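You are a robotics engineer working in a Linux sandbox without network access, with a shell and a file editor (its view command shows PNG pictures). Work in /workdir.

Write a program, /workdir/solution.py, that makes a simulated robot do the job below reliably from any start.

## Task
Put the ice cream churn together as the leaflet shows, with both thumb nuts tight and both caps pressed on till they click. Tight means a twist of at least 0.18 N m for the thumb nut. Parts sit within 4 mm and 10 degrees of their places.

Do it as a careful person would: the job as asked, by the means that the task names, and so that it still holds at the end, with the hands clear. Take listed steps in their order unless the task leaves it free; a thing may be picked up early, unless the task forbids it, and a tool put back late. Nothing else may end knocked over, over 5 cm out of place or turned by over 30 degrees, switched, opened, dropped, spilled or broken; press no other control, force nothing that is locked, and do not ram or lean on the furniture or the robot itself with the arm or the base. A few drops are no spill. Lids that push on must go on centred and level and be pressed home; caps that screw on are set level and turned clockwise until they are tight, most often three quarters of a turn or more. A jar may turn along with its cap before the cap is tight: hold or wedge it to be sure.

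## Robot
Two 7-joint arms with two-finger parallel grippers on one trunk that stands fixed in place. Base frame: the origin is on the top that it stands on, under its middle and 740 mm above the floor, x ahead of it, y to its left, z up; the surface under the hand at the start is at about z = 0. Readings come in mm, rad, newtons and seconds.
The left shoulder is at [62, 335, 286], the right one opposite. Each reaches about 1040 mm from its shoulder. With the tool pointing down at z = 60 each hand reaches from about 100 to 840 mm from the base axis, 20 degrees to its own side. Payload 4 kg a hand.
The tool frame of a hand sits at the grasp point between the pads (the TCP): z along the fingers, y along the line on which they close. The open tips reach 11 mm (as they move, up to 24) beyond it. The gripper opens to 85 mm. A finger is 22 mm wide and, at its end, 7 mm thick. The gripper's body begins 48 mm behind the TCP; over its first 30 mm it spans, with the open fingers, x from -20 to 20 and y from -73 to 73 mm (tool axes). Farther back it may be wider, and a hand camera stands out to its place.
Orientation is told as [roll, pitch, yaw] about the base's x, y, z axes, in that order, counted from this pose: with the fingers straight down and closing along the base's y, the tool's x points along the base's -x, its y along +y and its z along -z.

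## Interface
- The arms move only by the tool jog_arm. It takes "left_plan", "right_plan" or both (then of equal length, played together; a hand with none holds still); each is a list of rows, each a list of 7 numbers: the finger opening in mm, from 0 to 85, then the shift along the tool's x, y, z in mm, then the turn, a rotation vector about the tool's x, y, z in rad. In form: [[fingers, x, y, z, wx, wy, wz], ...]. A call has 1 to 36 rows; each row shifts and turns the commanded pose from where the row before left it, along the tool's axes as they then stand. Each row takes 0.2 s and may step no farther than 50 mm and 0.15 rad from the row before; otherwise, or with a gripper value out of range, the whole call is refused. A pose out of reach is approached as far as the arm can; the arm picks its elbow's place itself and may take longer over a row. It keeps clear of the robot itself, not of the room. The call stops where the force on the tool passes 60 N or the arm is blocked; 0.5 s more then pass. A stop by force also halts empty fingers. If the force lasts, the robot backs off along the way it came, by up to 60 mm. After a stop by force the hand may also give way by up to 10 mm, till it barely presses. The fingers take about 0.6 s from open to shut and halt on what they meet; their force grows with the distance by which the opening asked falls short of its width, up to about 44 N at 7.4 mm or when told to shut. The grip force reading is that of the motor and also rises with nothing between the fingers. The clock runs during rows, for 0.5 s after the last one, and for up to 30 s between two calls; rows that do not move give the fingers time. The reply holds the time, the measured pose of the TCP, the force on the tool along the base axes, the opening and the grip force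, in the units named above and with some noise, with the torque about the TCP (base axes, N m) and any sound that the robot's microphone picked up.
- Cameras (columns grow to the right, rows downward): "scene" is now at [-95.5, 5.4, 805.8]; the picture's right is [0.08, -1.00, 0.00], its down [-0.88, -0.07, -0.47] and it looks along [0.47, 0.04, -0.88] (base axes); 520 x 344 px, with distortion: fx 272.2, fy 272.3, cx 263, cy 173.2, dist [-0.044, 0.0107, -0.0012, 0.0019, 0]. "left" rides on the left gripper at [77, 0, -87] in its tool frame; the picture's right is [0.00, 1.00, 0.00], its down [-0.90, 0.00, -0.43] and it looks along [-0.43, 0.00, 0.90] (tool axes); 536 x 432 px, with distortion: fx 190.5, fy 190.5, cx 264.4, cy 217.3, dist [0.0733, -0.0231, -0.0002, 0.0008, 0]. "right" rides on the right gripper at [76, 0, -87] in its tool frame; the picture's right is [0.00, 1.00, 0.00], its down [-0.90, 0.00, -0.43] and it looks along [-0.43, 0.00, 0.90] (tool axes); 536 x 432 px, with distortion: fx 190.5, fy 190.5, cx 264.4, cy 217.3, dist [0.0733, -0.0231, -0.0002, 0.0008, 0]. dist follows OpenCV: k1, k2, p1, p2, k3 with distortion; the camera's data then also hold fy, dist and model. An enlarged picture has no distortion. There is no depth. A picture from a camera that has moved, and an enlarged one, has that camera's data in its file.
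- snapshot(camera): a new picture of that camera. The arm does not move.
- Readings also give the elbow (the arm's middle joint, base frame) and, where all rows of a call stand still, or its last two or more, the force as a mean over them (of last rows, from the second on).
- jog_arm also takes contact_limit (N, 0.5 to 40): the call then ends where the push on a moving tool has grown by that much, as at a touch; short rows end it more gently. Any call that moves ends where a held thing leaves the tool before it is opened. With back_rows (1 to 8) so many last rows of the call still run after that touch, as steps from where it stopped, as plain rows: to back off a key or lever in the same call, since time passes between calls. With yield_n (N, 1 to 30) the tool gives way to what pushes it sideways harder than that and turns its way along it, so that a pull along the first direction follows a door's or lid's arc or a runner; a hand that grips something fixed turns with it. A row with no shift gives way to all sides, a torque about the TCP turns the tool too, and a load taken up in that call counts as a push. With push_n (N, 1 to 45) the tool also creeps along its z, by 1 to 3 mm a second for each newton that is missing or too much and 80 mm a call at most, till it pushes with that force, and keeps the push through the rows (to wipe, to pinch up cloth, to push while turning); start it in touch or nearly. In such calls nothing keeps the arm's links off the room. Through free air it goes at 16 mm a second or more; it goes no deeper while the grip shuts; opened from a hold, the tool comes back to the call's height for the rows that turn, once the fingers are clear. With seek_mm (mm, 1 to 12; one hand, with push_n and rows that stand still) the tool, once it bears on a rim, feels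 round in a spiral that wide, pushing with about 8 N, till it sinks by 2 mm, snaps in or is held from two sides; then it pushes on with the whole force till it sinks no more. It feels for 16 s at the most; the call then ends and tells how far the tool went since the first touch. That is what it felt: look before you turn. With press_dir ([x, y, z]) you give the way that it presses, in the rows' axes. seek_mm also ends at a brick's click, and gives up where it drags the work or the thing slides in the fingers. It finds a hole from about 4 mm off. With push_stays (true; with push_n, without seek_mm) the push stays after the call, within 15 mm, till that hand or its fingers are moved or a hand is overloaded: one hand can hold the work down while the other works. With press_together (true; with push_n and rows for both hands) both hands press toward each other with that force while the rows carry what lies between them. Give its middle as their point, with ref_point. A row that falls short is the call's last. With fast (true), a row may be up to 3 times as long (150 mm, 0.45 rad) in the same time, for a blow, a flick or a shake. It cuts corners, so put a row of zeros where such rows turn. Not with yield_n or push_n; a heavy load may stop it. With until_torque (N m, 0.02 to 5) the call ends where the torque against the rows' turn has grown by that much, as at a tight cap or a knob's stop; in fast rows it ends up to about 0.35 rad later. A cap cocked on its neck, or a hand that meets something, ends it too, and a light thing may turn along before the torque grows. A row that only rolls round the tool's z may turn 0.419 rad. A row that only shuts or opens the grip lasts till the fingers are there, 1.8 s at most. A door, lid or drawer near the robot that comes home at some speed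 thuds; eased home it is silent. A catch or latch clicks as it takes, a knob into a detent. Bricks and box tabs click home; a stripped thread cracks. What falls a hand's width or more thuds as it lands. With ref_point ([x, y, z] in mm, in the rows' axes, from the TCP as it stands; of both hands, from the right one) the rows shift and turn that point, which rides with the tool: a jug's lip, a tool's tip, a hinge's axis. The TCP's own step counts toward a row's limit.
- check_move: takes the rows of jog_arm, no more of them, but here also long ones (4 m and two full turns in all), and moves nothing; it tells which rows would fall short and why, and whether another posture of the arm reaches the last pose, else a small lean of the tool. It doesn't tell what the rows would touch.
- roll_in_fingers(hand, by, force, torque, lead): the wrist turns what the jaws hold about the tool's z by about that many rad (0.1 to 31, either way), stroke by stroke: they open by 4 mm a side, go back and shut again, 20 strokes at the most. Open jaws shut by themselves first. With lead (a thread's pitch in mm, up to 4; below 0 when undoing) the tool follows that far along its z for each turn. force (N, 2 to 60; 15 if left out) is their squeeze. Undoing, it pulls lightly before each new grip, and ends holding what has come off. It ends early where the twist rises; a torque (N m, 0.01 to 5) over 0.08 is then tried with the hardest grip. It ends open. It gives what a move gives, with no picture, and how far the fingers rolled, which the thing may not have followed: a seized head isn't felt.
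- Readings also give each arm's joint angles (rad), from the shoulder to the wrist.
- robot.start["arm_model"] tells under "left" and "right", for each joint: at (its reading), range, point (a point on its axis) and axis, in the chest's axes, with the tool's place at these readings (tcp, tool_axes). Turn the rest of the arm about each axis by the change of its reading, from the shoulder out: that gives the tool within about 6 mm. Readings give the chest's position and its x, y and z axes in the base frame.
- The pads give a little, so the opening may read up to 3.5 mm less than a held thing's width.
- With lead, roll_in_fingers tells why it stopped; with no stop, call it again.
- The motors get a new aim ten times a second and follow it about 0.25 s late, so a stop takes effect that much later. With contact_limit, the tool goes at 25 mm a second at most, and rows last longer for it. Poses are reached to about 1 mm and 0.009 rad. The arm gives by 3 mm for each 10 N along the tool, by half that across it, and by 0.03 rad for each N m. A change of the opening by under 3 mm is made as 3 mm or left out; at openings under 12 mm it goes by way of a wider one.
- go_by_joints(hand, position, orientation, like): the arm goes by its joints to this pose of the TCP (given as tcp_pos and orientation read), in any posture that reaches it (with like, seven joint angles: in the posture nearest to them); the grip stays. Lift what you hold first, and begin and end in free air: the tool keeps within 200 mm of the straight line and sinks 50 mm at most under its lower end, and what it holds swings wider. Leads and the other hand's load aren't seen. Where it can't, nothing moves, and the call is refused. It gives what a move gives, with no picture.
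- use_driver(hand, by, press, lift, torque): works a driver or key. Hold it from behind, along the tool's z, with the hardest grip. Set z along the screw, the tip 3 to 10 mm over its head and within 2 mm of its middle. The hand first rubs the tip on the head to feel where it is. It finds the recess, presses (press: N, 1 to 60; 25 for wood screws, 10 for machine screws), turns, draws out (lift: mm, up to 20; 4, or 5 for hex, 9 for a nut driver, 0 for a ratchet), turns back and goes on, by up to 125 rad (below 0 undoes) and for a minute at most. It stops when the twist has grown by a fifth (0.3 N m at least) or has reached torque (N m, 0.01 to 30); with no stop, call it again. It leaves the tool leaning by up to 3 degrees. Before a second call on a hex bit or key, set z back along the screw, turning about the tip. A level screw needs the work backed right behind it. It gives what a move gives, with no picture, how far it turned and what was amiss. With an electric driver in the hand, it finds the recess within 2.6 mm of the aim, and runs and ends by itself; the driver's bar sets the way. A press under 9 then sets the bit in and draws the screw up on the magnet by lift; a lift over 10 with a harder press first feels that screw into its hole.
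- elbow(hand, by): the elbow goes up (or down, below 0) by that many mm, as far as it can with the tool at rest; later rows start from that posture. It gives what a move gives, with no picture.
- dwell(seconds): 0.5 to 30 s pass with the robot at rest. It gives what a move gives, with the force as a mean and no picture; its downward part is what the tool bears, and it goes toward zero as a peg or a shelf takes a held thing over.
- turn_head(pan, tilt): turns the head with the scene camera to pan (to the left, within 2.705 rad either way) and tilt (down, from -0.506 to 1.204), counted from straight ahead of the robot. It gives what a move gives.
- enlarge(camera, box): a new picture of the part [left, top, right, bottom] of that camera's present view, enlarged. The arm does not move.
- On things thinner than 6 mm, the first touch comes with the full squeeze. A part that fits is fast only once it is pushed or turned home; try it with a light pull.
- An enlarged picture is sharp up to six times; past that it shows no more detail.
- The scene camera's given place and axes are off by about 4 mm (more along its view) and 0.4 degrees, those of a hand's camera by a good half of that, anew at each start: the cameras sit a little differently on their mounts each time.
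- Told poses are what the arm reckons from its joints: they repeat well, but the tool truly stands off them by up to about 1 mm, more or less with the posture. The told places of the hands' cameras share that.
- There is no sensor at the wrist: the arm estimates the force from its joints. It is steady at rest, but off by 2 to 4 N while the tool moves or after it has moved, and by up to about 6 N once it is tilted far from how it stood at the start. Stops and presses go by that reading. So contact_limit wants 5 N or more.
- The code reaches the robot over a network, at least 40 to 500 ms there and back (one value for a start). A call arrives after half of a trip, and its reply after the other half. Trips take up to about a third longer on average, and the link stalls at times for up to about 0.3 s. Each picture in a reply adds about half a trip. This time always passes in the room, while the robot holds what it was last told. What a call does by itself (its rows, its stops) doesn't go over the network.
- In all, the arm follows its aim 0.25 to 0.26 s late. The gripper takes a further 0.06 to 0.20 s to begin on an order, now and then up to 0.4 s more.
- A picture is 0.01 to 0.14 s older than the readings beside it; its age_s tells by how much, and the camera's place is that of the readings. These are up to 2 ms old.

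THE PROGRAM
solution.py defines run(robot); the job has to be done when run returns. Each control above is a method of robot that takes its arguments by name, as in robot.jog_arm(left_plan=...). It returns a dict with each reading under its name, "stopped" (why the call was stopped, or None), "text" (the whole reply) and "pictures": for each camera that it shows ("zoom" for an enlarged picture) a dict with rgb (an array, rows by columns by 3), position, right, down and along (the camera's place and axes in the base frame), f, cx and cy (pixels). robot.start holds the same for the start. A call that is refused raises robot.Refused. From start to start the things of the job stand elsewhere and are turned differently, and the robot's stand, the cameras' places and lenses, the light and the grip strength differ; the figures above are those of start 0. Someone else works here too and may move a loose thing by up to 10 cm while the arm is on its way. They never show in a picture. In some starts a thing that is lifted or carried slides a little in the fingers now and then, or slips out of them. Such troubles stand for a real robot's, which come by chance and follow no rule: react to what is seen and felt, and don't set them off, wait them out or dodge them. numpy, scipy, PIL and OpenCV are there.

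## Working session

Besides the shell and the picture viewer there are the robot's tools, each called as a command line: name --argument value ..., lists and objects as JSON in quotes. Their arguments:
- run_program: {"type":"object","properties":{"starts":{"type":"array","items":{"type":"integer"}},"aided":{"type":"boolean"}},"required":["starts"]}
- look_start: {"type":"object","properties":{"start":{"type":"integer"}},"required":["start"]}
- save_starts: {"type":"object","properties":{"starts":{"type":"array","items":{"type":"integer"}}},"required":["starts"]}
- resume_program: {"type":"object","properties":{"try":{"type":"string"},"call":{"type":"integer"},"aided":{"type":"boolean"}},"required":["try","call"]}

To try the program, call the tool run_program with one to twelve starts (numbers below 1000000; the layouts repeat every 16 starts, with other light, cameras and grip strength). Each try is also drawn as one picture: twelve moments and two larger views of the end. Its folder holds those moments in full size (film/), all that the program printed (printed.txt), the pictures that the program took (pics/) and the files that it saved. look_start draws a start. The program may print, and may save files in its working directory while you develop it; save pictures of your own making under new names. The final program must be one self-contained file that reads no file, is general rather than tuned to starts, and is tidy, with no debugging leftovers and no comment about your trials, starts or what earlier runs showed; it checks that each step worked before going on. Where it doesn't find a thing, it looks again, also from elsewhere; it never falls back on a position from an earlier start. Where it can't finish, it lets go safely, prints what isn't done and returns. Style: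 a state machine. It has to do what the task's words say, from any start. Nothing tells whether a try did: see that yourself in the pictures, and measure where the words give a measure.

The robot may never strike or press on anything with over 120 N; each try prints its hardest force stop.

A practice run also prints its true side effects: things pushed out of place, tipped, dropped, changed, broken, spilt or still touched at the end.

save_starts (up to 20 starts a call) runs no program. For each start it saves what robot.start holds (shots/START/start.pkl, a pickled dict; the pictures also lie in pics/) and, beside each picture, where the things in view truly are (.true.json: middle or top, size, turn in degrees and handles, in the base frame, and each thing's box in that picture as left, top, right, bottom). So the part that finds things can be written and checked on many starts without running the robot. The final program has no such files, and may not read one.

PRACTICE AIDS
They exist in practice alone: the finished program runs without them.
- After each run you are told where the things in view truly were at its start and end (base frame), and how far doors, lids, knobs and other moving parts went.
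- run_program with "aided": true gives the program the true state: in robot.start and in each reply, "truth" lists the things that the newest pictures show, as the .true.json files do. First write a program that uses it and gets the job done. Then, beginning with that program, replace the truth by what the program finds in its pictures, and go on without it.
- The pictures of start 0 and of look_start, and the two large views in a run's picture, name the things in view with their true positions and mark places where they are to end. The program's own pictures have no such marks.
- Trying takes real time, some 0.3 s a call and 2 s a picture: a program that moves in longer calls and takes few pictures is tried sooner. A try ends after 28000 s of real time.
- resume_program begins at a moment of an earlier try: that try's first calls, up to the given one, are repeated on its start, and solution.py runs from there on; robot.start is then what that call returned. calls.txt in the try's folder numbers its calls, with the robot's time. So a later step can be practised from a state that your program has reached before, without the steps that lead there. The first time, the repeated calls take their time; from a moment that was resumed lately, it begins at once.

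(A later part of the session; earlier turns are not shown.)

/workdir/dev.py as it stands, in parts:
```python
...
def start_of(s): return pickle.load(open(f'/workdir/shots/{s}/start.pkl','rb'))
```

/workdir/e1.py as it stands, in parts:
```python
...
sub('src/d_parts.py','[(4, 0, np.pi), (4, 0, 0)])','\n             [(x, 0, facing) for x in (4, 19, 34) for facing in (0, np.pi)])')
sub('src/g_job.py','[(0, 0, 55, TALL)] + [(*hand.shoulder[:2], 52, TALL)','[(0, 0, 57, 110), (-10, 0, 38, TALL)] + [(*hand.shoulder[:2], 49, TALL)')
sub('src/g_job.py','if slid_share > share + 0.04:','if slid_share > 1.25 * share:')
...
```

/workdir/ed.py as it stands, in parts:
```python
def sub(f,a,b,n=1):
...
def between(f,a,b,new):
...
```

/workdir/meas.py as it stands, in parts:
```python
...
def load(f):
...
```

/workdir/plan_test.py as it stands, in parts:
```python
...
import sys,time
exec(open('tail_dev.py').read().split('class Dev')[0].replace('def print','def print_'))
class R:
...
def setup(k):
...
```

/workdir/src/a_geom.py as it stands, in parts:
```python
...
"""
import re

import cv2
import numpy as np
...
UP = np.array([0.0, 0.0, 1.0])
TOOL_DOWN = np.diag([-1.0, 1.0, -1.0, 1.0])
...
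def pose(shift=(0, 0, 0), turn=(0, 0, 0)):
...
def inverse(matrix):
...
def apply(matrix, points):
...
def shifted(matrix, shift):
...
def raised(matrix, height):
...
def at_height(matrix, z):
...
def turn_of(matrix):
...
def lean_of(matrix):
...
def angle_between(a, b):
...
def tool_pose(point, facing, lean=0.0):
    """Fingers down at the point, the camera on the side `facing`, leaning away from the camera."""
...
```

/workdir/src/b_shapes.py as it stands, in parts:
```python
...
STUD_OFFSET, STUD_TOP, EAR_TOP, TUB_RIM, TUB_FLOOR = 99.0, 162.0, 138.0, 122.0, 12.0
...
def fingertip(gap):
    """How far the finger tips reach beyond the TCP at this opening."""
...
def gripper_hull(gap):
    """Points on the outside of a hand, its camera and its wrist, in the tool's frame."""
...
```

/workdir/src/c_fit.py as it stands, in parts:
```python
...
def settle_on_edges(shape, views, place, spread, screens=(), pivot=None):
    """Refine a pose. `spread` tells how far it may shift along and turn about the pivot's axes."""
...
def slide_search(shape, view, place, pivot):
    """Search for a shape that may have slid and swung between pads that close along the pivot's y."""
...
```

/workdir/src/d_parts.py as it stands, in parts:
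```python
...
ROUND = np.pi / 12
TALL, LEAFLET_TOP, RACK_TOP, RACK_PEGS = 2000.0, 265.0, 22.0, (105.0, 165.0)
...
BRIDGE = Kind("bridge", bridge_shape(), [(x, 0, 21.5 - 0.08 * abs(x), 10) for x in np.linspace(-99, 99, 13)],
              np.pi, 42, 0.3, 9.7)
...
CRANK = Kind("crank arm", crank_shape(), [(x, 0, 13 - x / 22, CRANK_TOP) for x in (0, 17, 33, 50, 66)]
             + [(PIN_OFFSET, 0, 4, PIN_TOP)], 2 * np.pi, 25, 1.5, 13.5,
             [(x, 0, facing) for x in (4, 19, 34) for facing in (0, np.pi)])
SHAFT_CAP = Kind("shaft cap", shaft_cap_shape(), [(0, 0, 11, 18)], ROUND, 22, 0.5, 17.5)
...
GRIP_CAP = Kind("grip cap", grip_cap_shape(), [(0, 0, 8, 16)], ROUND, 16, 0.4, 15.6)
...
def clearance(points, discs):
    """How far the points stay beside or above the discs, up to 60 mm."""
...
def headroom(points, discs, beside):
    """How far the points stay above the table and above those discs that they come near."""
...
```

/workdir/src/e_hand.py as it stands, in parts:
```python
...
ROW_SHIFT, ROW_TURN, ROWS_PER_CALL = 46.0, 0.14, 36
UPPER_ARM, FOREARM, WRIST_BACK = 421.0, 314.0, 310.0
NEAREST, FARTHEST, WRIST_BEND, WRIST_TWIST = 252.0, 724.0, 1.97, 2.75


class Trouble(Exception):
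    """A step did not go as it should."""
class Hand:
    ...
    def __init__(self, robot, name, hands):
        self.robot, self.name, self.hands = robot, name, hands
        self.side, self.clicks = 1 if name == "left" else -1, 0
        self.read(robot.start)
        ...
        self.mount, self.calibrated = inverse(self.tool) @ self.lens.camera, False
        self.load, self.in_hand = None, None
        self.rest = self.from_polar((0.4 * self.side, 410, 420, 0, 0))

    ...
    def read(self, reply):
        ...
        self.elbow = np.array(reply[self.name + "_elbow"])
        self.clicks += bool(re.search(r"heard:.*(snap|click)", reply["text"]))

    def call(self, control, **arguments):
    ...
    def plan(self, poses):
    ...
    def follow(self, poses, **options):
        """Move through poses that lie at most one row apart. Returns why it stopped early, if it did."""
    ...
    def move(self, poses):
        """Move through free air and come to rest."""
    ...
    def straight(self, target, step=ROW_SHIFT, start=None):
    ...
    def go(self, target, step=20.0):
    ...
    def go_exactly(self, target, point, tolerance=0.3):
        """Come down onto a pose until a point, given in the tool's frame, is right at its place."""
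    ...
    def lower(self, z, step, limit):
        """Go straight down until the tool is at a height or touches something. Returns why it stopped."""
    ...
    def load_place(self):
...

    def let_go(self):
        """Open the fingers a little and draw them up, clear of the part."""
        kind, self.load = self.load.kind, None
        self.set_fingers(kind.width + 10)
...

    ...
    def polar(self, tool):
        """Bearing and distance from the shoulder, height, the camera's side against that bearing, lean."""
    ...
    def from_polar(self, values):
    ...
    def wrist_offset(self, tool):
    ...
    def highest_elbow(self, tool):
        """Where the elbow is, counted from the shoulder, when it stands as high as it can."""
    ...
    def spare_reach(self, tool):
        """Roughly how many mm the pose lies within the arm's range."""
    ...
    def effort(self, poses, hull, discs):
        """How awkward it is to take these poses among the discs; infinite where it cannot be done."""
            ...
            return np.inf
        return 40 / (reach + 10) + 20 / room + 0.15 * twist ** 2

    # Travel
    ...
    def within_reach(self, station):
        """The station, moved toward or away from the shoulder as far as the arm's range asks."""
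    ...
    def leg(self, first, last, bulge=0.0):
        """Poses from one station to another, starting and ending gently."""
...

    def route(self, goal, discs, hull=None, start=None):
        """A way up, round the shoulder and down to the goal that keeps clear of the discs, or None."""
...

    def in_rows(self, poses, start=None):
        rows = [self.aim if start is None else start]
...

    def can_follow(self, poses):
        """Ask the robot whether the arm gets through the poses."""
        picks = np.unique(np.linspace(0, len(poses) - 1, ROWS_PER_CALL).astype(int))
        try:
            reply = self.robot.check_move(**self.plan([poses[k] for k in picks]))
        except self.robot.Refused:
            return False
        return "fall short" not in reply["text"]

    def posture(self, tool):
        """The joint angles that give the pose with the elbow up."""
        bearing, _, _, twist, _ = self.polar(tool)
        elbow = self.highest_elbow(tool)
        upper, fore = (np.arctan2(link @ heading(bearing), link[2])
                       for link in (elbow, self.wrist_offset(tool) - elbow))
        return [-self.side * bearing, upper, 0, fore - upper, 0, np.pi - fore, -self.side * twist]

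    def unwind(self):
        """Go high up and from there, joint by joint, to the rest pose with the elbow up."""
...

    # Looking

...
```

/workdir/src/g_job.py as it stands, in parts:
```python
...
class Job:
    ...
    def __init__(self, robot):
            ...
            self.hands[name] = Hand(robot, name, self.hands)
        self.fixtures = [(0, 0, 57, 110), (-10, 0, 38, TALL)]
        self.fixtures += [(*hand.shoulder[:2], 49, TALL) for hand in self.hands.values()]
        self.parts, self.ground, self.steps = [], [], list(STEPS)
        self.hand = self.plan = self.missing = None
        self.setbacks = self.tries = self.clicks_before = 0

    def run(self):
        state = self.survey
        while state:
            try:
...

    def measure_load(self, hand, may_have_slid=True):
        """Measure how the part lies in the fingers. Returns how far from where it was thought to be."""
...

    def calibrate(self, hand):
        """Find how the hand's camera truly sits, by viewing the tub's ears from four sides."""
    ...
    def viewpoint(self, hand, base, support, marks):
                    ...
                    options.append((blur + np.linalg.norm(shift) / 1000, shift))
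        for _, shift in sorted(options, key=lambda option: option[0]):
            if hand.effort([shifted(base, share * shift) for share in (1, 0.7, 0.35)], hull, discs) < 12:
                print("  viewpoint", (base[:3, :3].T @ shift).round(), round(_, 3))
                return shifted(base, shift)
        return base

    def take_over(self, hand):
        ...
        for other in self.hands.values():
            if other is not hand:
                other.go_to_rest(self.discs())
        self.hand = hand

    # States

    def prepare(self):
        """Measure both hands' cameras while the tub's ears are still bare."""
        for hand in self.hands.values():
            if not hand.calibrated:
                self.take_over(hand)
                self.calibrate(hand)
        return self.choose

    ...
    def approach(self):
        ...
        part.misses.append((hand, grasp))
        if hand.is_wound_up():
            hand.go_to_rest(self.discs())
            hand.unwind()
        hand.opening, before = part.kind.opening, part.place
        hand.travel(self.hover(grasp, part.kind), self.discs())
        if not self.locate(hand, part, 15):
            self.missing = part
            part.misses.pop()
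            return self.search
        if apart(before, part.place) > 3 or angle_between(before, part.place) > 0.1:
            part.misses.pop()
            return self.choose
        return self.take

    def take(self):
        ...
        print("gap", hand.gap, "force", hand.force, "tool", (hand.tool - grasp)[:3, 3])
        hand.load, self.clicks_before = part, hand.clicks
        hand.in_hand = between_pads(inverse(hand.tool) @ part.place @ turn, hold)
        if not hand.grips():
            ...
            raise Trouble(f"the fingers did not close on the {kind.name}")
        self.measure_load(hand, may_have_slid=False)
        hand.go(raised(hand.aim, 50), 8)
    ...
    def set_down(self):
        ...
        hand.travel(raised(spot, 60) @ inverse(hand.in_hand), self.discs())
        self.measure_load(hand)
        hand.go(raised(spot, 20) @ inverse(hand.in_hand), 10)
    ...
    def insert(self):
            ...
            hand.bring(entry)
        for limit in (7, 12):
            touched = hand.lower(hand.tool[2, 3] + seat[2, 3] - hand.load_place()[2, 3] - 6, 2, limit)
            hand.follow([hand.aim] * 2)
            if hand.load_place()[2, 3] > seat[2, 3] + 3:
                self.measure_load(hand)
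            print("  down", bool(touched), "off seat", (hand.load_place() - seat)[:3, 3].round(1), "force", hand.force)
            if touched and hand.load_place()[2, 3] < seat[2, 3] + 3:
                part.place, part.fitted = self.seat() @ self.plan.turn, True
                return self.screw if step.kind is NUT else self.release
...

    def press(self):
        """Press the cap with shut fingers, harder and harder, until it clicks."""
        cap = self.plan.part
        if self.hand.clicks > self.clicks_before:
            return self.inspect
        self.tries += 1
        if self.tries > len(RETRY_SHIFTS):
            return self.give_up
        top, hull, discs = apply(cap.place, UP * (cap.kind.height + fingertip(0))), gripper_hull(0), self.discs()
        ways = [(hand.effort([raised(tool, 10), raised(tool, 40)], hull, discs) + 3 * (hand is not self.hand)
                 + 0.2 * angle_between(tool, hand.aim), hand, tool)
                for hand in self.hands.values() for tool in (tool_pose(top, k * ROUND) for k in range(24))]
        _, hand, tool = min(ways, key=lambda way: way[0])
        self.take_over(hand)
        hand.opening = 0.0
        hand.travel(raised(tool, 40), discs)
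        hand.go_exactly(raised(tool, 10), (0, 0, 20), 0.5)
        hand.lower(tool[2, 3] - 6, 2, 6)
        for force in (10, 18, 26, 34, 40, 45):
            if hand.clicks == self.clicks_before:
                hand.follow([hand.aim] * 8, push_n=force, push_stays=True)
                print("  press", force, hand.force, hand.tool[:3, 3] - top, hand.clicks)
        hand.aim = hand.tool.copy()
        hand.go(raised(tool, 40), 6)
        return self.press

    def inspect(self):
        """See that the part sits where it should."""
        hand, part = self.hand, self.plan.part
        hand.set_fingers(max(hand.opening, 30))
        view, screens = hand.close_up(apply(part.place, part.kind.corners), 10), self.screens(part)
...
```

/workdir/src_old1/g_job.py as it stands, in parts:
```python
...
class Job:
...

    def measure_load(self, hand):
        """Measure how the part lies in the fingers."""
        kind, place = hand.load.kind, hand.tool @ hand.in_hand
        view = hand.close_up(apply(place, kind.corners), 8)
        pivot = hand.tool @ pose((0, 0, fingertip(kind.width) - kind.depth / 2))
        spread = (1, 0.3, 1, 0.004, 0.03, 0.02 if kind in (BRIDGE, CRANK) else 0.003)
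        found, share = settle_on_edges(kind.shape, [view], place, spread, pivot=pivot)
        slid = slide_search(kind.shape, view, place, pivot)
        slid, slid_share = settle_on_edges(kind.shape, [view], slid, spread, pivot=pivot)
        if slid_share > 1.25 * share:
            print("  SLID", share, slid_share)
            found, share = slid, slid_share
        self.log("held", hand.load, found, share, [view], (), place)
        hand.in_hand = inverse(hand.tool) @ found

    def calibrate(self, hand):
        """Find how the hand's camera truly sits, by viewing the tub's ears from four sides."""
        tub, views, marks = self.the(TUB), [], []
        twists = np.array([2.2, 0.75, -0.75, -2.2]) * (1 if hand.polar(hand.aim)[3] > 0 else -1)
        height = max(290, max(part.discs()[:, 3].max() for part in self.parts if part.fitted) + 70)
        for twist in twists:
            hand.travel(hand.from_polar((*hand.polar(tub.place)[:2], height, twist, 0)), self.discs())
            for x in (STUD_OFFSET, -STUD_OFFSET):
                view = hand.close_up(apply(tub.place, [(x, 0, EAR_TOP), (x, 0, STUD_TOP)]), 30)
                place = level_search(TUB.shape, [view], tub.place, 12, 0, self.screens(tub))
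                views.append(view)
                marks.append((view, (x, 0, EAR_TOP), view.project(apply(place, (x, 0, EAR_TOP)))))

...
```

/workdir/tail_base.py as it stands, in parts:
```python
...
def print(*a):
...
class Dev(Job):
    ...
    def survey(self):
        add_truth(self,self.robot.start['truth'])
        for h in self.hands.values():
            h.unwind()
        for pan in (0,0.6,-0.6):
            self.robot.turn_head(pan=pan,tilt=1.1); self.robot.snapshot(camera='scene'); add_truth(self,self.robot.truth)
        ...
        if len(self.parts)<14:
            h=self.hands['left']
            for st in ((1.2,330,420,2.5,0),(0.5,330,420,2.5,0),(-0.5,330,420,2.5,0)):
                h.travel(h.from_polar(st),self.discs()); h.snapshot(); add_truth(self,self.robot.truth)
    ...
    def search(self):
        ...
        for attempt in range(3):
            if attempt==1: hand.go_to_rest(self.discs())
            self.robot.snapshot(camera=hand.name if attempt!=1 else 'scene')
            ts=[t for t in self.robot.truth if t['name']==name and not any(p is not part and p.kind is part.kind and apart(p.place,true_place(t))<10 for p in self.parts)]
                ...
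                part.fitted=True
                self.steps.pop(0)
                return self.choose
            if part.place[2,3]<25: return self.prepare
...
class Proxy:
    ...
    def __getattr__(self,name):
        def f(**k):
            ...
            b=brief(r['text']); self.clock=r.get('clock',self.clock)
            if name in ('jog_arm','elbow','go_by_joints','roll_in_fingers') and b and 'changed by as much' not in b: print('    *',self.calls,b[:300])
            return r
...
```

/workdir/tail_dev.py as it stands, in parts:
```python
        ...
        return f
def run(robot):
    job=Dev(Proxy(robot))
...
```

View /workdir/m.png

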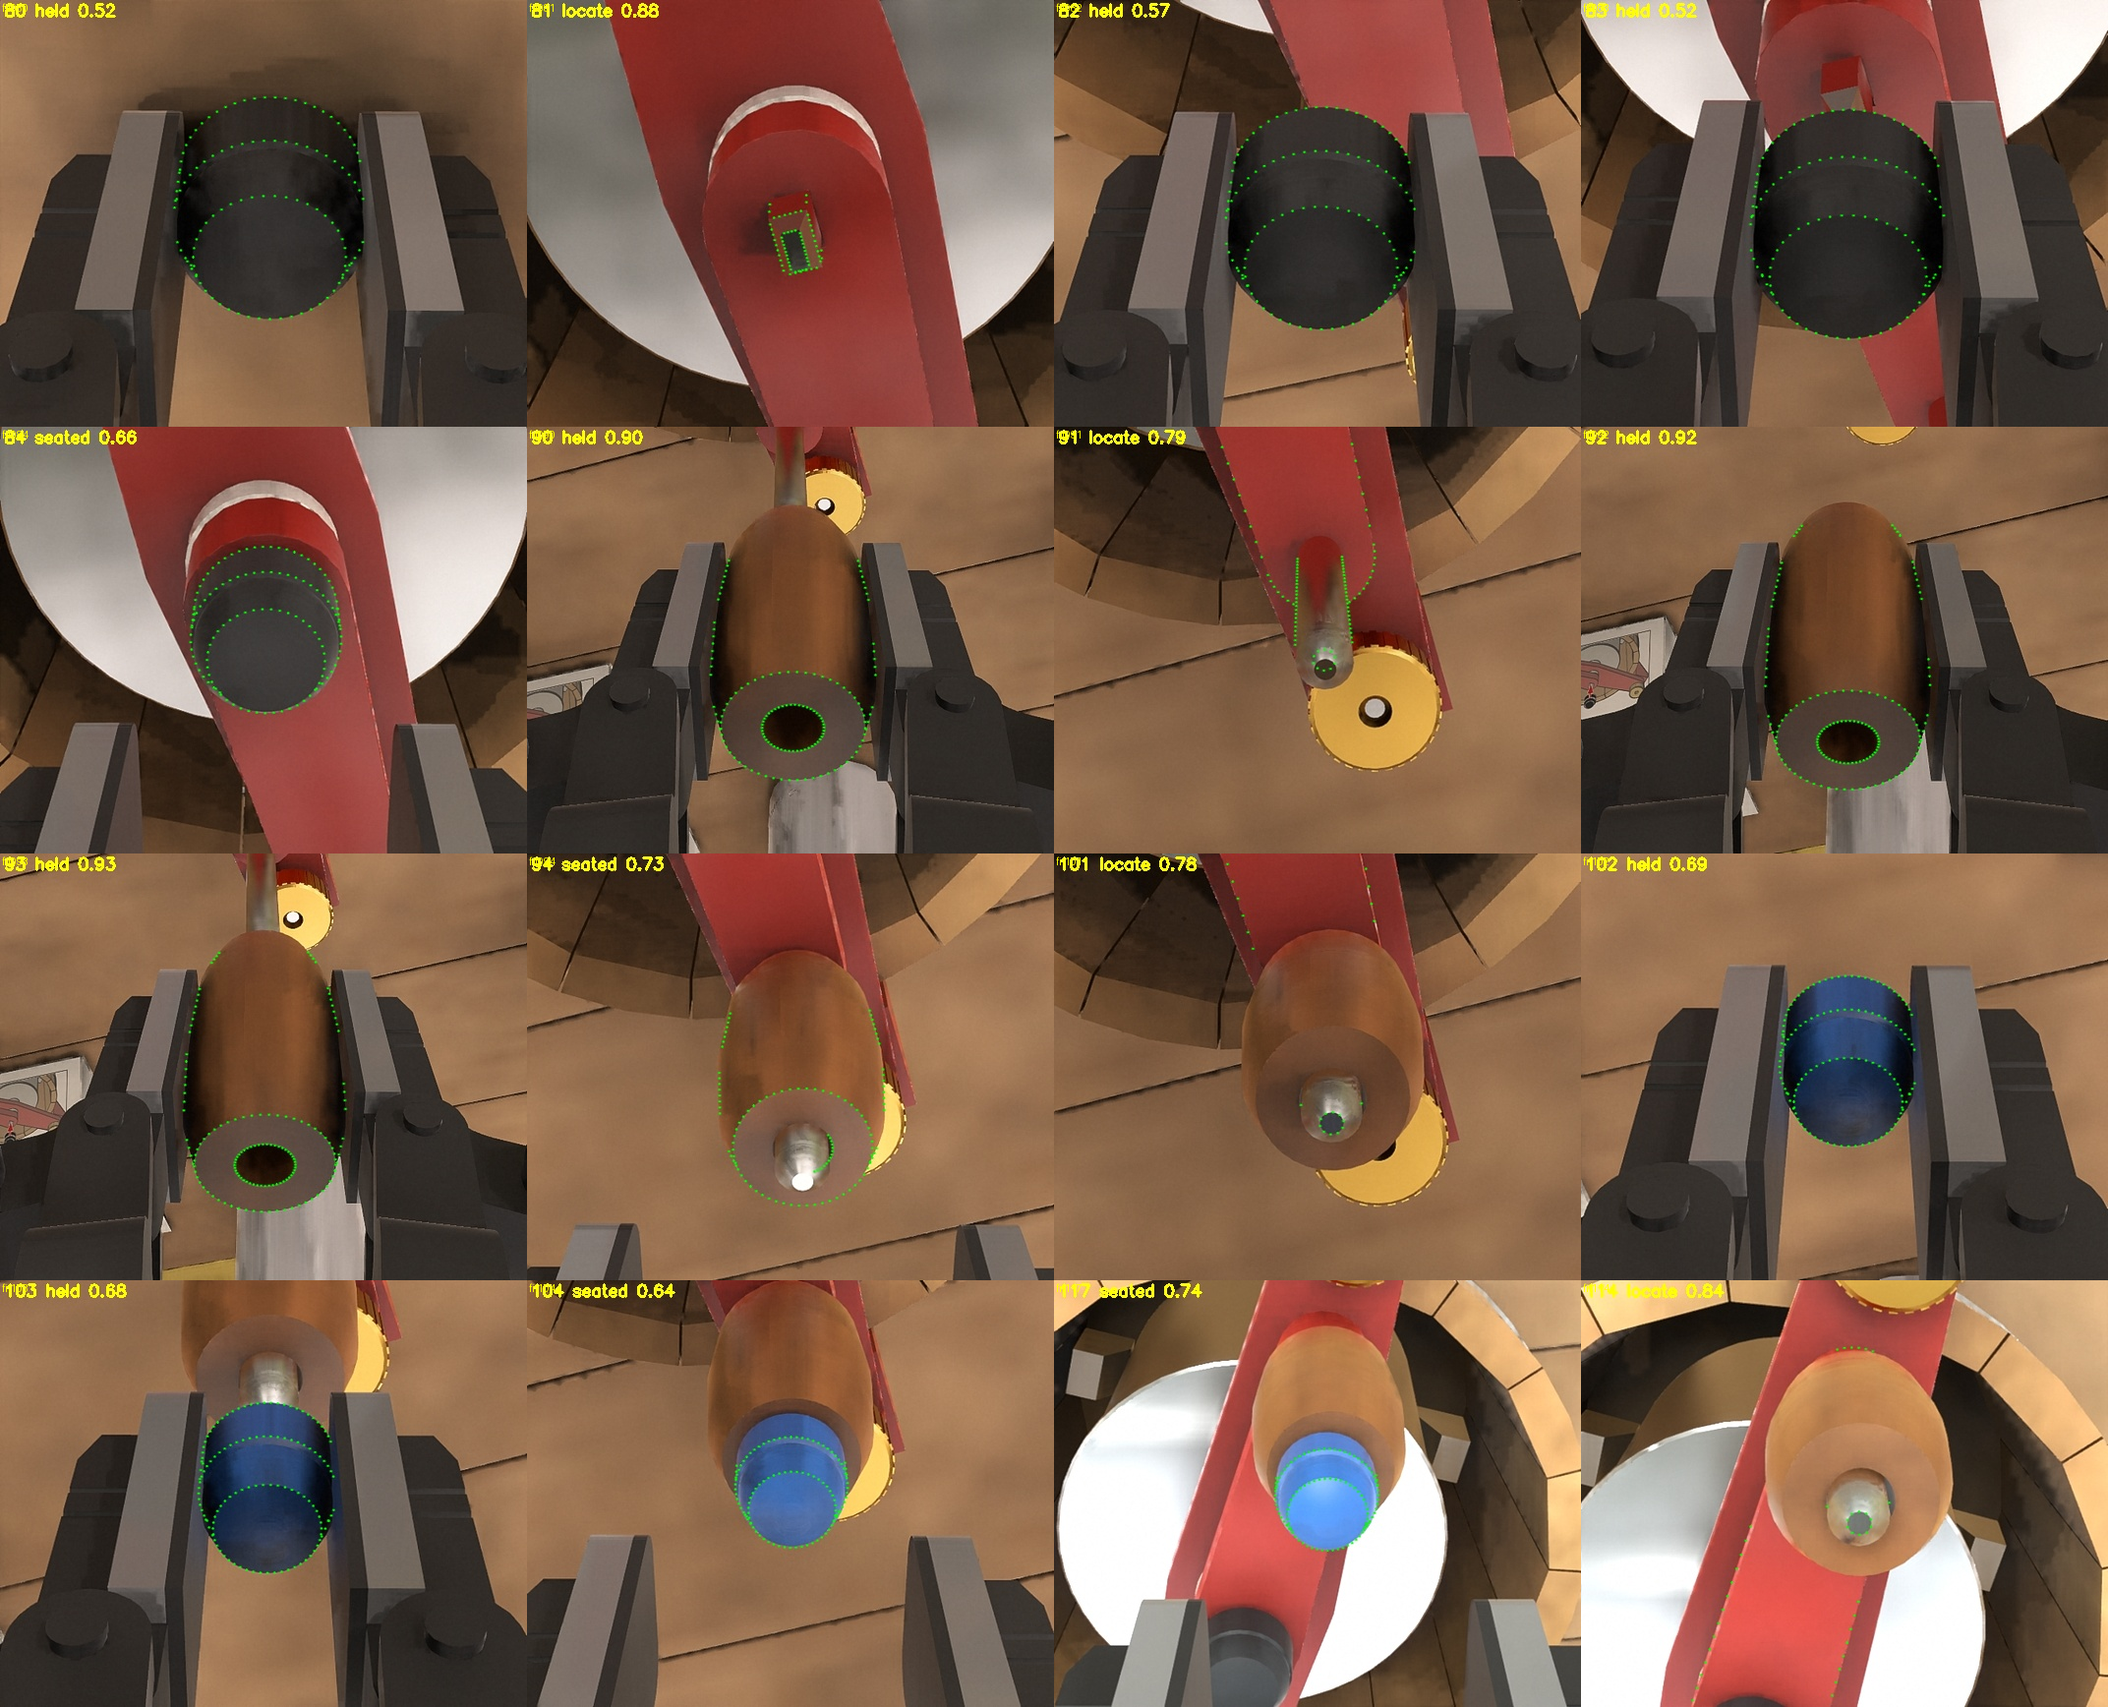

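```bash
cd /workdir; cat > t10.py <<'EOF'
from plan_test import *
job=setup(3); s=start_of(3)
def fk(n,q):
    m=s['arm_model'][n]; T=np.eye(4); pts=[]
    for a,p,ax,qq in zip(m['at'],m['point'],m['axis'],q):
        pts.append(apply(T,p)); T=T@pose(p)@pose(turn=np.array(ax)*(qq-a))@pose(-np.array(p))
    tool=np.eye(4); tool[:3,:3]=np.array(m['tool_axes']).T; tool[:3,3]=m['tcp']
    return shifted(T@tool,s['chest position']),np.array(pts)+s['chest position']
for n in ('left','right'):
    h=job.hands[n]; goal=h.from_polar((0.9*h.side,410,420,0,0)); q=np.array(h.posture(goal))
    for q1 in (-0.9,-1.2,-1.5,-1.8,-2.0):
        def f(x):
            T,_=fk(n,np.r_[q1,x]); d=inverse(goal)@T
            return np.r_[d[:3,3]/100,turn_of(d)]
        r=least_squares(f,q[1:]); q=np.r_[q1,r.x]
        print(n,q.round(2),round(r.cost,5),fk(n,q)[1][3].round(),goal[:3,3].round())
EOF
python3 t10.py
```

```text
left [-0.9   0.24  0.02  1.21 -0.    1.68  0.01] 0.0 [119. 413. 694.] [315. 657. 420.]
left [-1.2   0.27 -0.42  1.2   0.11  1.69 -0.09] 0.0 [ 95. 436. 692.] [315. 657. 420.]
left [-1.5   0.37 -0.94  1.19  0.3   1.72 -0.26] 0.0 [ 62. 476. 681.] [315. 657. 420.]
left [-1.8   0.52 -1.53  1.28  0.54  1.7  -0.49] 0.0052 [  2. 527. 653.] [315. 657. 420.]
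left [-2.    0.4  -1.53  1.4   0.4   1.51 -0.36] 0.02334 [-17. 470. 675.] [315. 657. 420.]
right [-0.9   0.25  0.    1.21 -0.    1.68  0.  ] 0.0 [ 120. -414.  694.] [ 318. -655.  420.]
right [-1.2   0.28 -0.43  1.2   0.12  1.69 -0.1 ] 0.0 [  95. -437.  691.] [ 318. -655.  420.]
right [-1.5   0.37 -0.96  1.19  0.31  1.73 -0.28] 0.0 [  62. -479.  679.] [ 318. -655.  420.]
right [-1.8   0.52 -1.53  1.29  0.53  1.69 -0.49] 0.00598 [   2. -526.  654.] [ 318. -655.  420.]
right [-2.    0.4  -1.53  1.4   0.39  1.5  -0.37] 0.02477 [ -16. -468.  676.] [ 318. -655.  420.]
```

```bash
cd /workdir; sed -i 's/(0.9\*h.side,410,420,0,0)/(0.75*h.side,440,410,0,0)/; s/(-0.9,-1.2,-1.5,-1.8,-2.0)/(-0.75,-1.2,-1.4,-1.5,-1.6)/' t10.py; python3 t10.py | head -5; python3 - <<'EOF'
from ed import *
sub('src/e_hand.py','''NEAREST, FARTHEST, WRIST_BEND, WRIST_TWIST = 252.0, 724.0, 1.97, 2.75
''','''NEAREST, FARTHEST, WRIST_BEND, WRIST_TWIST = 252.0, 724.0, 1.97, 2.75
MAST, ELBOW_ASIDE = (-10.0, 0.0), [-1.5, 0.57, -1.38, 1.12, 0.57, 1.81, -0.44]
''')
sub('src/e_hand.py','self.from_polar((0.4 * self.side, 410, 420, 0, 0))','self.from_polar((0.75 * self.side, 440, 410, 0, 0))')
sub('src/e_hand.py','''        self.load, self.in_hand = None, None
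''','''        self.load, self.in_hand, self.misreading, self.parked = None, None, None, False
''')
sub('src/e_hand.py','''        self.clicks += bool(re.search(r"heard:.*(snap|click)", reply["text"]))
''','''        sounds = " ".join(re.findall(r"heard: (.*)", reply["text"]))
        self.caps_home += sounds.count("snap") + sounds.count("click") - sounds.count("pop")
''')
sub('src/e_hand.py','self.side, self.clicks =','self.side, self.caps_home =')
sub('src/e_hand.py','''        return 40 / (reach + 10) + 20 / room + 0.15 * twist ** 2
''','''        return 40 / (reach + 10) + 20 / room + 0.15 * twist ** 2 + max(0.0, 80 - self.passes_mast(poses[0])) / 8

    def passes_mast(self, tool):
        """How far the arm passes by the middle of the robot's mast, seen from above."""
        wrist, mast = self.wrist_offset(tool)[:2], MAST - self.shoulder[:2]
        return np.linalg.norm(mast - wrist * np.clip(mast @ wrist / (wrist @ wrist), 0, 1))
''')
between('src/e_hand.py','    def route(self','    def in_rows','''    def routes(self, goal, discs, hull=None, start=None):
        """Ways up, round the shoulder and down to the goal that keep clear of the discs, best first."""
        hull = self.hull() if hull is None else hull
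        first, last = self.polar(self.aim if start is None else start), self.polar(goal)
        if start is None and abs(first[3]) > 2:
            first[3] = abs(first[3]) * np.sign(-self.side * self.joints[6])
        for beside, above in ((100, 30), (50, 25), (20, 15)):
            for bulge in (0, -90, 90, -180, 180):
                top_first, top_last = first.copy(), last.copy()
                top_first[2] = top_last[2] = max(first[2], last[2])
                for _ in range(4):
                    across = self.leg(top_first, top_last, bulge) or [self.from_polar(top_first)]
                    lack = above - min(headroom(apply(tool, hull), discs, beside) for tool in across)
                    if lack < 1 or lack > 500:
                        break
                    top_first[2] = top_last[2] = top_first[2] + lack
                poses = self.leg(first, top_first) + across + self.leg(top_last, last)
                if lack < 1 and all(self.spare_reach(tool) >= 0 and clearance(apply(tool, hull), discs) > 1
                                    for tool in poses[2:]):
                    yield self.in_rows(poses + [goal], start)

''')
between('src/e_hand.py','    def can_follow','    def posture','''    def can_follow(self, poses):
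        """Ask the robot whether the arm gets through the poses."""
        picks = np.unique(np.linspace(0, len(poses) - 1, ROWS_PER_CALL).astype(int))
        try:
            reply = self.robot.check_move(**self.plan([poses[k] for k in picks]))
        except self.robot.Refused:
            return False
        return "every row is in reach" in reply["text"]

    def checked_route(self, goal, discs, onward=()):
        """The best way to the goal that the arm can follow and go on from, or None."""
        return next((poses for poses in islice(self.routes(goal, discs), 4)
                     if self.can_follow(poses + list(onward))), None)

''')
between('src/e_hand.py','    def unwind(self):','    # Looking','''    def set_posture(self, joints):
        orientation = Rotation.from_matrix((self.rest @ TOOL_DOWN)[:3, :3]).as_euler("xyz")
        self.call("go_by_joints", hand=self.name, position=self.rest[:3, 3].tolist(),
                  orientation=orientation.tolist(), like=[float(angle) for angle in joints])
        self.aim = self.tool.copy()

    def withdraw(self, discs):
        """Go to the rest pose or, where no way leads there, at least high up."""
        if not self.parked:
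            station = self.polar(self.aim)
            high = self.within_reach(np.r_[station[:2], self.rest[2, 3], station[3:]])
            self.follow(self.checked_route(self.rest, discs) or self.in_rows(self.leg(station, high)))
            if self.tool[2, 3] < LEAFLET_TOP + 75:
                raise Trouble(f"the {self.name} hand does not get up")

    def park(self, discs):
        """Rest with the elbow turned aside, out of the other arm's way."""
        if not self.parked:
            self.withdraw(discs)
            self.set_posture(ELBOW_ASIDE)
            self.parked = True

    def get_ready(self, discs):
        """Bring the elbow back up if it is parked or has wandered off."""
        if self.parked or abs(self.joints[2]) > 1.0 or lean_of(self.tool) > 0.7:
            self.withdraw(discs)
            self.set_posture(self.posture(self.rest))
            self.parked = False

    def raise_elbow(self):
        lack = self.shoulder[2] + self.highest_elbow(self.tool)[2] - self.elbow[2]
        if lack > 15 and self.passes_mast(self.tool) > 110:
            self.call("elbow", hand=self.name, by=float(lack))
            self.move([self.aim])

    def travel(self, goal, discs):
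        poses = self.checked_route(goal, discs)
        if poses is None:
            raise Trouble(f"the {self.name} hand has no free way")
        self.move(poses)
        self.raise_elbow()

    def rise(self, discs):
        """Go straight up, as far as the arm can, until hand and load are above what lies under them."""
        self.aim = self.tool.copy()
        lack = 20 - headroom(apply(self.tool, self.hull()), discs[discs[:, 3] < TALL], 1)
        self.follow(self.straight(raised(self.aim, max(lack, 15)), 10))

''')
sub('src/a_geom.py','import re\n','import re\nfrom itertools import islice\n')
sub('src/e_hand.py','''        kind, self.load = self.load.kind, None''','''        kind, self.load = self.load.kind, None''')

J='src/g_job.py'
sub(J,'''        self.fixtures = [(0, 0, 57, 110), (-10, 0, 38, TALL)]
        self.fixtures += [(*hand.shoulder[:2], 49, TALL) for hand in self.hands.values()]''','''        self.fixtures = [(0, 0, 57, 110), (*MAST, 44, TALL)]
        self.fixtures += [(*hand.shoulder[:2], 56, TALL) for hand in self.hands.values()]''')
sub(J,'self.setbacks = self.tries = self.clicks_before = 0','self.setbacks = self.tries = 0')
sub(J,'        hand.load, self.clicks_before = part, hand.clicks\n','        hand.load = part\n')
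between(J,'    def measure_load(','    def calibrate(','''    def measure_load(self, hand):
        """Measure how the part lies in the fingers. Returns how far from where it was thought to be.

        The first look, while the part still stands where it was measured, shows how far its
        edges mislead. Later looks are corrected by as much.
        """
        kind, place = hand.load.kind, hand.load_place()
        view = hand.close_up(apply(place, kind.corners), 8)
        pivot = hand.tool @ pose((0, 0, fingertip(kind.width) - kind.depth / 2))
        spread = np.array([1, 0.3, 1, 0.004, 0.03, 0.02 if kind in (BRIDGE, CRANK) else 0.003])
        seeming = place if hand.misreading is None else place @ hand.misreading
        found, share = settle_on_edges(kind.shape, [view], seeming, spread, pivot=pivot)
        if hand.misreading is None:
            standing, _ = settle_on_edges(kind.shape, [view], place, spread * (1, 1, 0.03, 1, 0.3, 1), pivot=pivot)
            hand.misreading = inverse(standing) @ found
        else:
            slid = slide_search(kind.shape, view, seeming, pivot)
            slid, slid_share = settle_on_edges(kind.shape, [view], slid, spread, pivot=pivot)
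            if slid_share > 1.25 * share + 0.03:
                print("  SLID", kind.name, share, slid_share, (slid - seeming)[:3, 3])
                found, share = slid, slid_share
        found = found @ inverse(hand.misreading)
        self.log("held", hand.load, found, share, [view], (), place)
        hand.in_hand = inverse(hand.tool) @ found
        return np.linalg.norm(found[:3, 3] - place[:3, 3])

''')
sub(J,'''        hand.load = part
''','''        hand.load, hand.misreading = part, None
''')
sub(J,'self.measure_load(hand, may_have_slid=False)','self.measure_load(hand)')
sub(J,'''        for _, shift in sorted(options, key=lambda option: option[0]):
            if hand.effort([shifted(base, share * shift) for share in (1, 0.7, 0.35)], hull, discs) < 12:
                print("  viewpoint", (base[:3, :3].T @ shift).round(), round(_, 3))
                return shifted(base, shift)
        return base
''','''        free = (shifted(base, shift) for _, shift in sorted(options, key=lambda option: option[0])
                if hand.effort([shifted(base, share * shift) for share in (1, 0.7, 0.35)], hull, discs) < 15)
        return next((tool for tool in islice(free, 12) if hand.checked_route(tool, discs, [base])), base)
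''')
sub(J,'''            if other is not hand:
                other.go_to_rest(self.discs())
        self.hand = hand
''','''            if other is not hand:
                other.park(self.discs())
        self.hand = hand
        hand.get_ready(self.discs())

    def is_feasible(self, plan):
        """Ask the robot whether the arm gets from the rest of the way to the part and on to its goal."""
        hand, kind = plan.hand, plan.part.kind
        goal = (self.seat() @ plan.turn if plan.spot is None else plan.spot) @ plan.hold
        hover, over = self.hover(plan.grasp, kind), raised(goal, max(TUB_RIM - goal[2, 3], 0) + 60)
        carrying = next(hand.routes(over, self.discs(plan.part), start=hover), None)
        return carrying and hand.checked_route(hover, self.discs(), [plan.grasp] * 3 + carrying + [goal] * 3)
''')
sub(J,'''        if hand.is_wound_up():
            hand.go_to_rest(self.discs())
            hand.unwind()
        hand.opening, before = part.kind.opening, part.place
''','''        hand.opening, before = part.kind.opening, part.place
        if not self.is_feasible(self.plan):
            print("The plan is vetoed")
            return self.choose
''')
sub(J,'''        for limit in (7, 12):
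            touched = hand.lower(hand.tool[2, 3] + seat[2, 3] - hand.load_place()[2, 3] - 6, 2, limit)
            hand.follow([hand.aim] * 2)
            if hand.load_place()[2, 3] > seat[2, 3] + 3:
                self.measure_load(hand)
            print("  down", bool(touched), "off seat", (hand.load_place() - seat)[:3, 3].round(1), "force", hand.force)
            if touched and hand.load_place()[2, 3] < seat[2, 3] + 3:
''','''        for limit in (6, 11):
            touched = hand.lower(hand.tool[2, 3] + seat[2, 3] - hand.load_place()[2, 3] - 8, 2, limit)
            hand.follow([hand.aim] * 2)
            if hand.lowest() > seat[2, 3] + 3:
                self.measure_load(hand)
            print("  down", bool(touched), "off seat", (hand.load_place() - seat)[:3, 3].round(1), "force", hand.force)
            if seat[2, 3] - 6.5 < hand.lowest() < seat[2, 3] + 3:
''')
sub('src/e_hand.py','''    def let_go(self):''','''    def lowest(self):
        """The height of the held part's underside, or of the finger tips if they reach lower."""
        return min(self.load_place()[2, 3], apply(self.tool, UP * fingertip(self.gap))[2])

    def let_go(self):''')
between(J,'    def press(self):','    def inspect(self):','''    def press(self):
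        """Press the caps with shut fingers, harder each time, until each has been heard to click."""
        caps = [part for part in self.parts if part.fitted and part.kind in (SHAFT_CAP, GRIP_CAP)]
        if self.hand.caps_home >= len(caps):
            return self.inspect
        if self.presses >= 6:
            return self.give_up
        earlier = len(caps) == 2 and (self.hand.caps_home == 0 or self.presses % 2)
        cap, self.presses = self.the(SHAFT_CAP) if earlier else self.plan.part, self.presses + 1
        top, hull, discs = apply(cap.place, UP * cap.kind.height), gripper_hull(0), self.discs()
        slant = pose(top, 0.07 * (cap.kind is GRIP_CAP) * self.the(CRANK).place[:3, 1])
        ways = [(hand.effort([raised(tool, 10), raised(tool, 40)], hull, discs) + 3 * (hand is not self.hand)
                 + 0.2 * angle_between(tool, hand.aim), hand, tool) for hand in self.hands.values()
                for tool in (slant @ tool_pose(UP * fingertip(0), k * ROUND) for k in range(24))]
        _, hand, tool = min(ways, key=lambda way: way[0])
        self.take_over(hand)
        hand.opening, before = 0.0, hand.caps_home
        hand.travel(raised(tool, 40), discs)
        for force in (14, 24, 34, 45, 45):
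            if hand.caps_home <= before:
                hand.go_exactly(raised(tool, 6), (0, 0, 20), 0.5)
                hand.lower(tool[2, 3] - 8, 2, 6)
                hand.follow([hand.aim] * 10, push_n=force, push_stays=True)
                print("  press", cap.kind.name, force, hand.force, (hand.tool - tool)[:3, 3], hand.caps_home)
                hand.aim = hand.tool.copy()
                hand.go(raised(tool, 10), 2)
        hand.go(raised(tool, 40))
        return self.press

''')
sub(J,'self.setbacks = self.tries = 0','self.setbacks = self.tries = self.presses = 0')
sub(J,'''        self.steps.pop(0)
        self.tries = 0''','''        self.steps.pop(0)
        self.tries = self.presses = 0''')
sub(J,'''            hand.go_to_rest(self.discs())
        print("The churn''','''            hand.park(self.discs())
        print("The churn''')
sub(J,'''            return self.search
        if hand.load:
            return self.carry if self.plan.spot is None else self.set_down
        return self.prepare''','''            return self.search
        if hand.load:
            hand.get_ready(self.discs())
            return self.carry if self.plan.spot is None else self.set_down
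        return self.prepare''')
sub(J,'''        state = self.survey
        while state:''','''        state = self.clear_view
        while state:''')
sub(J,'''    def prepare(self):''','''    def clear_view(self):
        """Take both hands up and aside."""
        for hand in self.hands.values():
            hand.follow(hand.straight(at_height(hand.aim, hand.rest[2, 3])))
            hand.set_posture(ELBOW_ASIDE)
            hand.parked = True
        return self.survey

    def prepare(self):''')
for f in ('tail_dev.py',):
    sub(f,'''        for h in self.hands.values():
            h.unwind()
''','')
    sub(f,"h=self.hands['left']\n","h=self.hands['left']; self.take_over(h)\n")
    sub(f,"hand.go_to_rest(self.discs())","hand.park(self.discs())")
    sub(f,"""if name in ('jog_arm',""","""if name=='check_move' and 'every row' not in b: print('    ?',b[:250])
            if name=='jog_arm' and len(k.get('left_plan',k.get('right_plan')))>14:
                n='left' if 'left_plan' in k else 'right'; q=np.array(r[n+'_joint angles'])
                if abs(q[2])>0.9: print('    posture',self.calls,n,q)
            if name in ('jog_arm',""")
EOF
cat > mkbase.sh <<'EOF'
python3 -c "
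s=open('/workdir/tail_dev.py').read(); open('/workdir/tail_base.py','w').write(s[:s.index('def run(robot):')])"
EOF
./build.sh tail_dev.py; python3 plan_test.py | cut -c1-260
```

```text
left [-0.75  0.32  0.02  1.15 -0.01  1.68  0.02] 0.0 [152. 424. 686.] [382. 635. 410.]
left [-1.2   0.4  -0.74  1.13  0.27  1.71 -0.21] 0.0 [111. 482. 675.] [382. 635. 410.]
left [-1.4   0.59 -1.32  1.12  0.58  1.82 -0.47] 0.0 [ 89. 556. 640.] [382. 635. 410.]
left [-1.5   0.64 -1.53  1.18  0.67  1.79 -0.55] 0.00206 [ 66. 577. 627.] [382. 635. 410.]
left [-1.6   0.59 -1.53  1.26  0.6   1.68 -0.51] 0.00928 [ 42. 558. 639.] [382. 635. 410.]
0 cream c:l2 | dasher:l1 | scraper:l8 | scraper:l8 | lid:r3 | bridge:l3 | collar:l2 | thumb n:l3 | thumb n:l3 | crank a:l2 | shaft c:l3 | crank g:l2 | grip ca:l3 0.4
1 cream c:l2 | dasher:l1 | scraper:l8 | scraper:l8 | lid:l3 | bridge:l2 | collar:l3 | thumb n:l2 | thumb n:r3 | crank a:r2 | shaft c:l3 | crank g:l2 | grip ca:l3 0.4
2 cream c:l2 | dasher:l1 | scraper:l8 | scraper:l7 | lid:l2 | bridge:l3 | collar:l3 | thumb n:r3 | thumb n:l4 | crank a:l2 | shaft c:l5 lean0.2 | crank g:l2 | grip ca:l5 lean0.2 0.4
3 cream c:r2 | dasher:l2 | scraper:l8 | scraper:l9 | lid:l3 | bridge:l5 | collar:l2 | thumb n:l2 | thumb n:r3 | crank a:l2 | shaft c:l3 | crank g:l2 | grip ca:l8 lean-0.2 0.6
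4 cream c:r2 | dasher:l2 | scraper:l8 | scraper:l8 | lid:l2 | bridge:l2 | collar:r4 | thumb n:l3 | thumb n:l2 | crank a:r7 lean0.4 | shaft c:r4 | crank g:l3 | grip ca:l4 0.6
5 cream c:l2 | dasher:l6 lean0.2 | scraper:l8 | scraper:l8 | lid:l3 | bridge:r9 lean0.4 | collar:r4 | thumb n:l3 | thumb n:l3 | crank a:l4 | shaft c:l4 | crank g:l2 | grip ca:r4 0.4
6 cream c:l4 | dasher:r5 lean-0.2 | scraper:r8 | scraper:l8 | lid:r3 | bridge:l5 lean-0.2 | collar:r6 lean0.2 | thumb n:l4 RELAY[310. -20.] | thumb n:r3 | thumb n:l8 lean-0.4 RELAY[310. -20.] | thumb n:l2 | crank a:l3 | shaft c:l3 | crank g:r3 | grip ca:l6 lea
7 cream c:r2 | dasher:l2 | scraper:l8 | scraper:l8 | lid:l2 | bridge:l2 | collar:l3 | thumb n:r3 | thumb n:r6 | crank a:l6 lean0.2 | shaft c:l3 | crank g:l2 | grip ca:l4 0.5
8 cream c:l2 | dasher:l2 | scraper:r9 RELAY[330. -17.] | scraper:l5 | scraper:r10 | lid:l4 | bridge:r6 lean-0.2 | collar:r3 | thumb n:l5 | thumb n:r5 | crank a:l6 | shaft c:r6 lean-0.2 | crank g:r3 | grip ca:r5 lean-0.2 0.9
9 cream c:l2 | dasher:l1 | scraper:l8 | scraper:l7 | lid:l2 | bridge:l2 | collar:l3 | thumb n:r3 | thumb n:l3 | crank a:l2 | shaft c:l3 | crank g:l2 | grip ca:l3 0.4
10 cream c:r2 | dasher:r3 | scraper:l11 lean-0.2 RELAY[131. -89.] | scraper:l4 | scraper:l14 lean-0.4 RELAY[131. -89.] | scraper:l5 | lid:l2 | bridge:l3 | collar:l2 | thumb n:l3 | thumb n:l3 | crank a:l2 | shaft c:l3 | crank g:l2 | grip ca:l3 0.7
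11 cream c:r2 | dasher:l2 | scraper:l8 | scraper:l8 | lid:l2 | bridge:l3 | collar:l2 | thumb n:l2 | thumb n:l3 | crank a:l2 | shaft c:l5 lean0.2 | crank g:l3 | grip ca:l3 0.4
12 cream c:r2 | dasher:r3 | scraper:l8 | scraper:l7 | lid:r3 | bridge:l3 | collar:l3 | thumb n:l2 | thumb n:l3 | crank a:l2 | shaft c:l3 | crank g:l2 | grip ca:l3 0.4
13 cream c:r2 | dasher:l2 | scraper:l8 | scraper:l8 | lid:l2 | bridge:l3 | collar:l2 | thumb n:l3 | thumb n:r11 | crank a:l3 | shaft c:l3 | crank g:l2 | grip ca:l3 0.4
14 cream c:r2 | dasher:l2 | scraper:l7 | scraper:l8 | lid:l3 | bridge:l3 | collar:l4 | thumb n:l2 | thumb n:l3 | crank a:l3 | shaft c:l4 | crank g:l2 | grip ca:l4 0.5
15 cream c:r2 | dasher:r3 | scraper:l8 | scraper:l7 | lid:l2 | bridge:l2 | collar:l2 | thumb n:l2 | thumb n:l2 | crank a:l3 | shaft c:r3 | crank g:l3 | grip ca:l4 0.4
```

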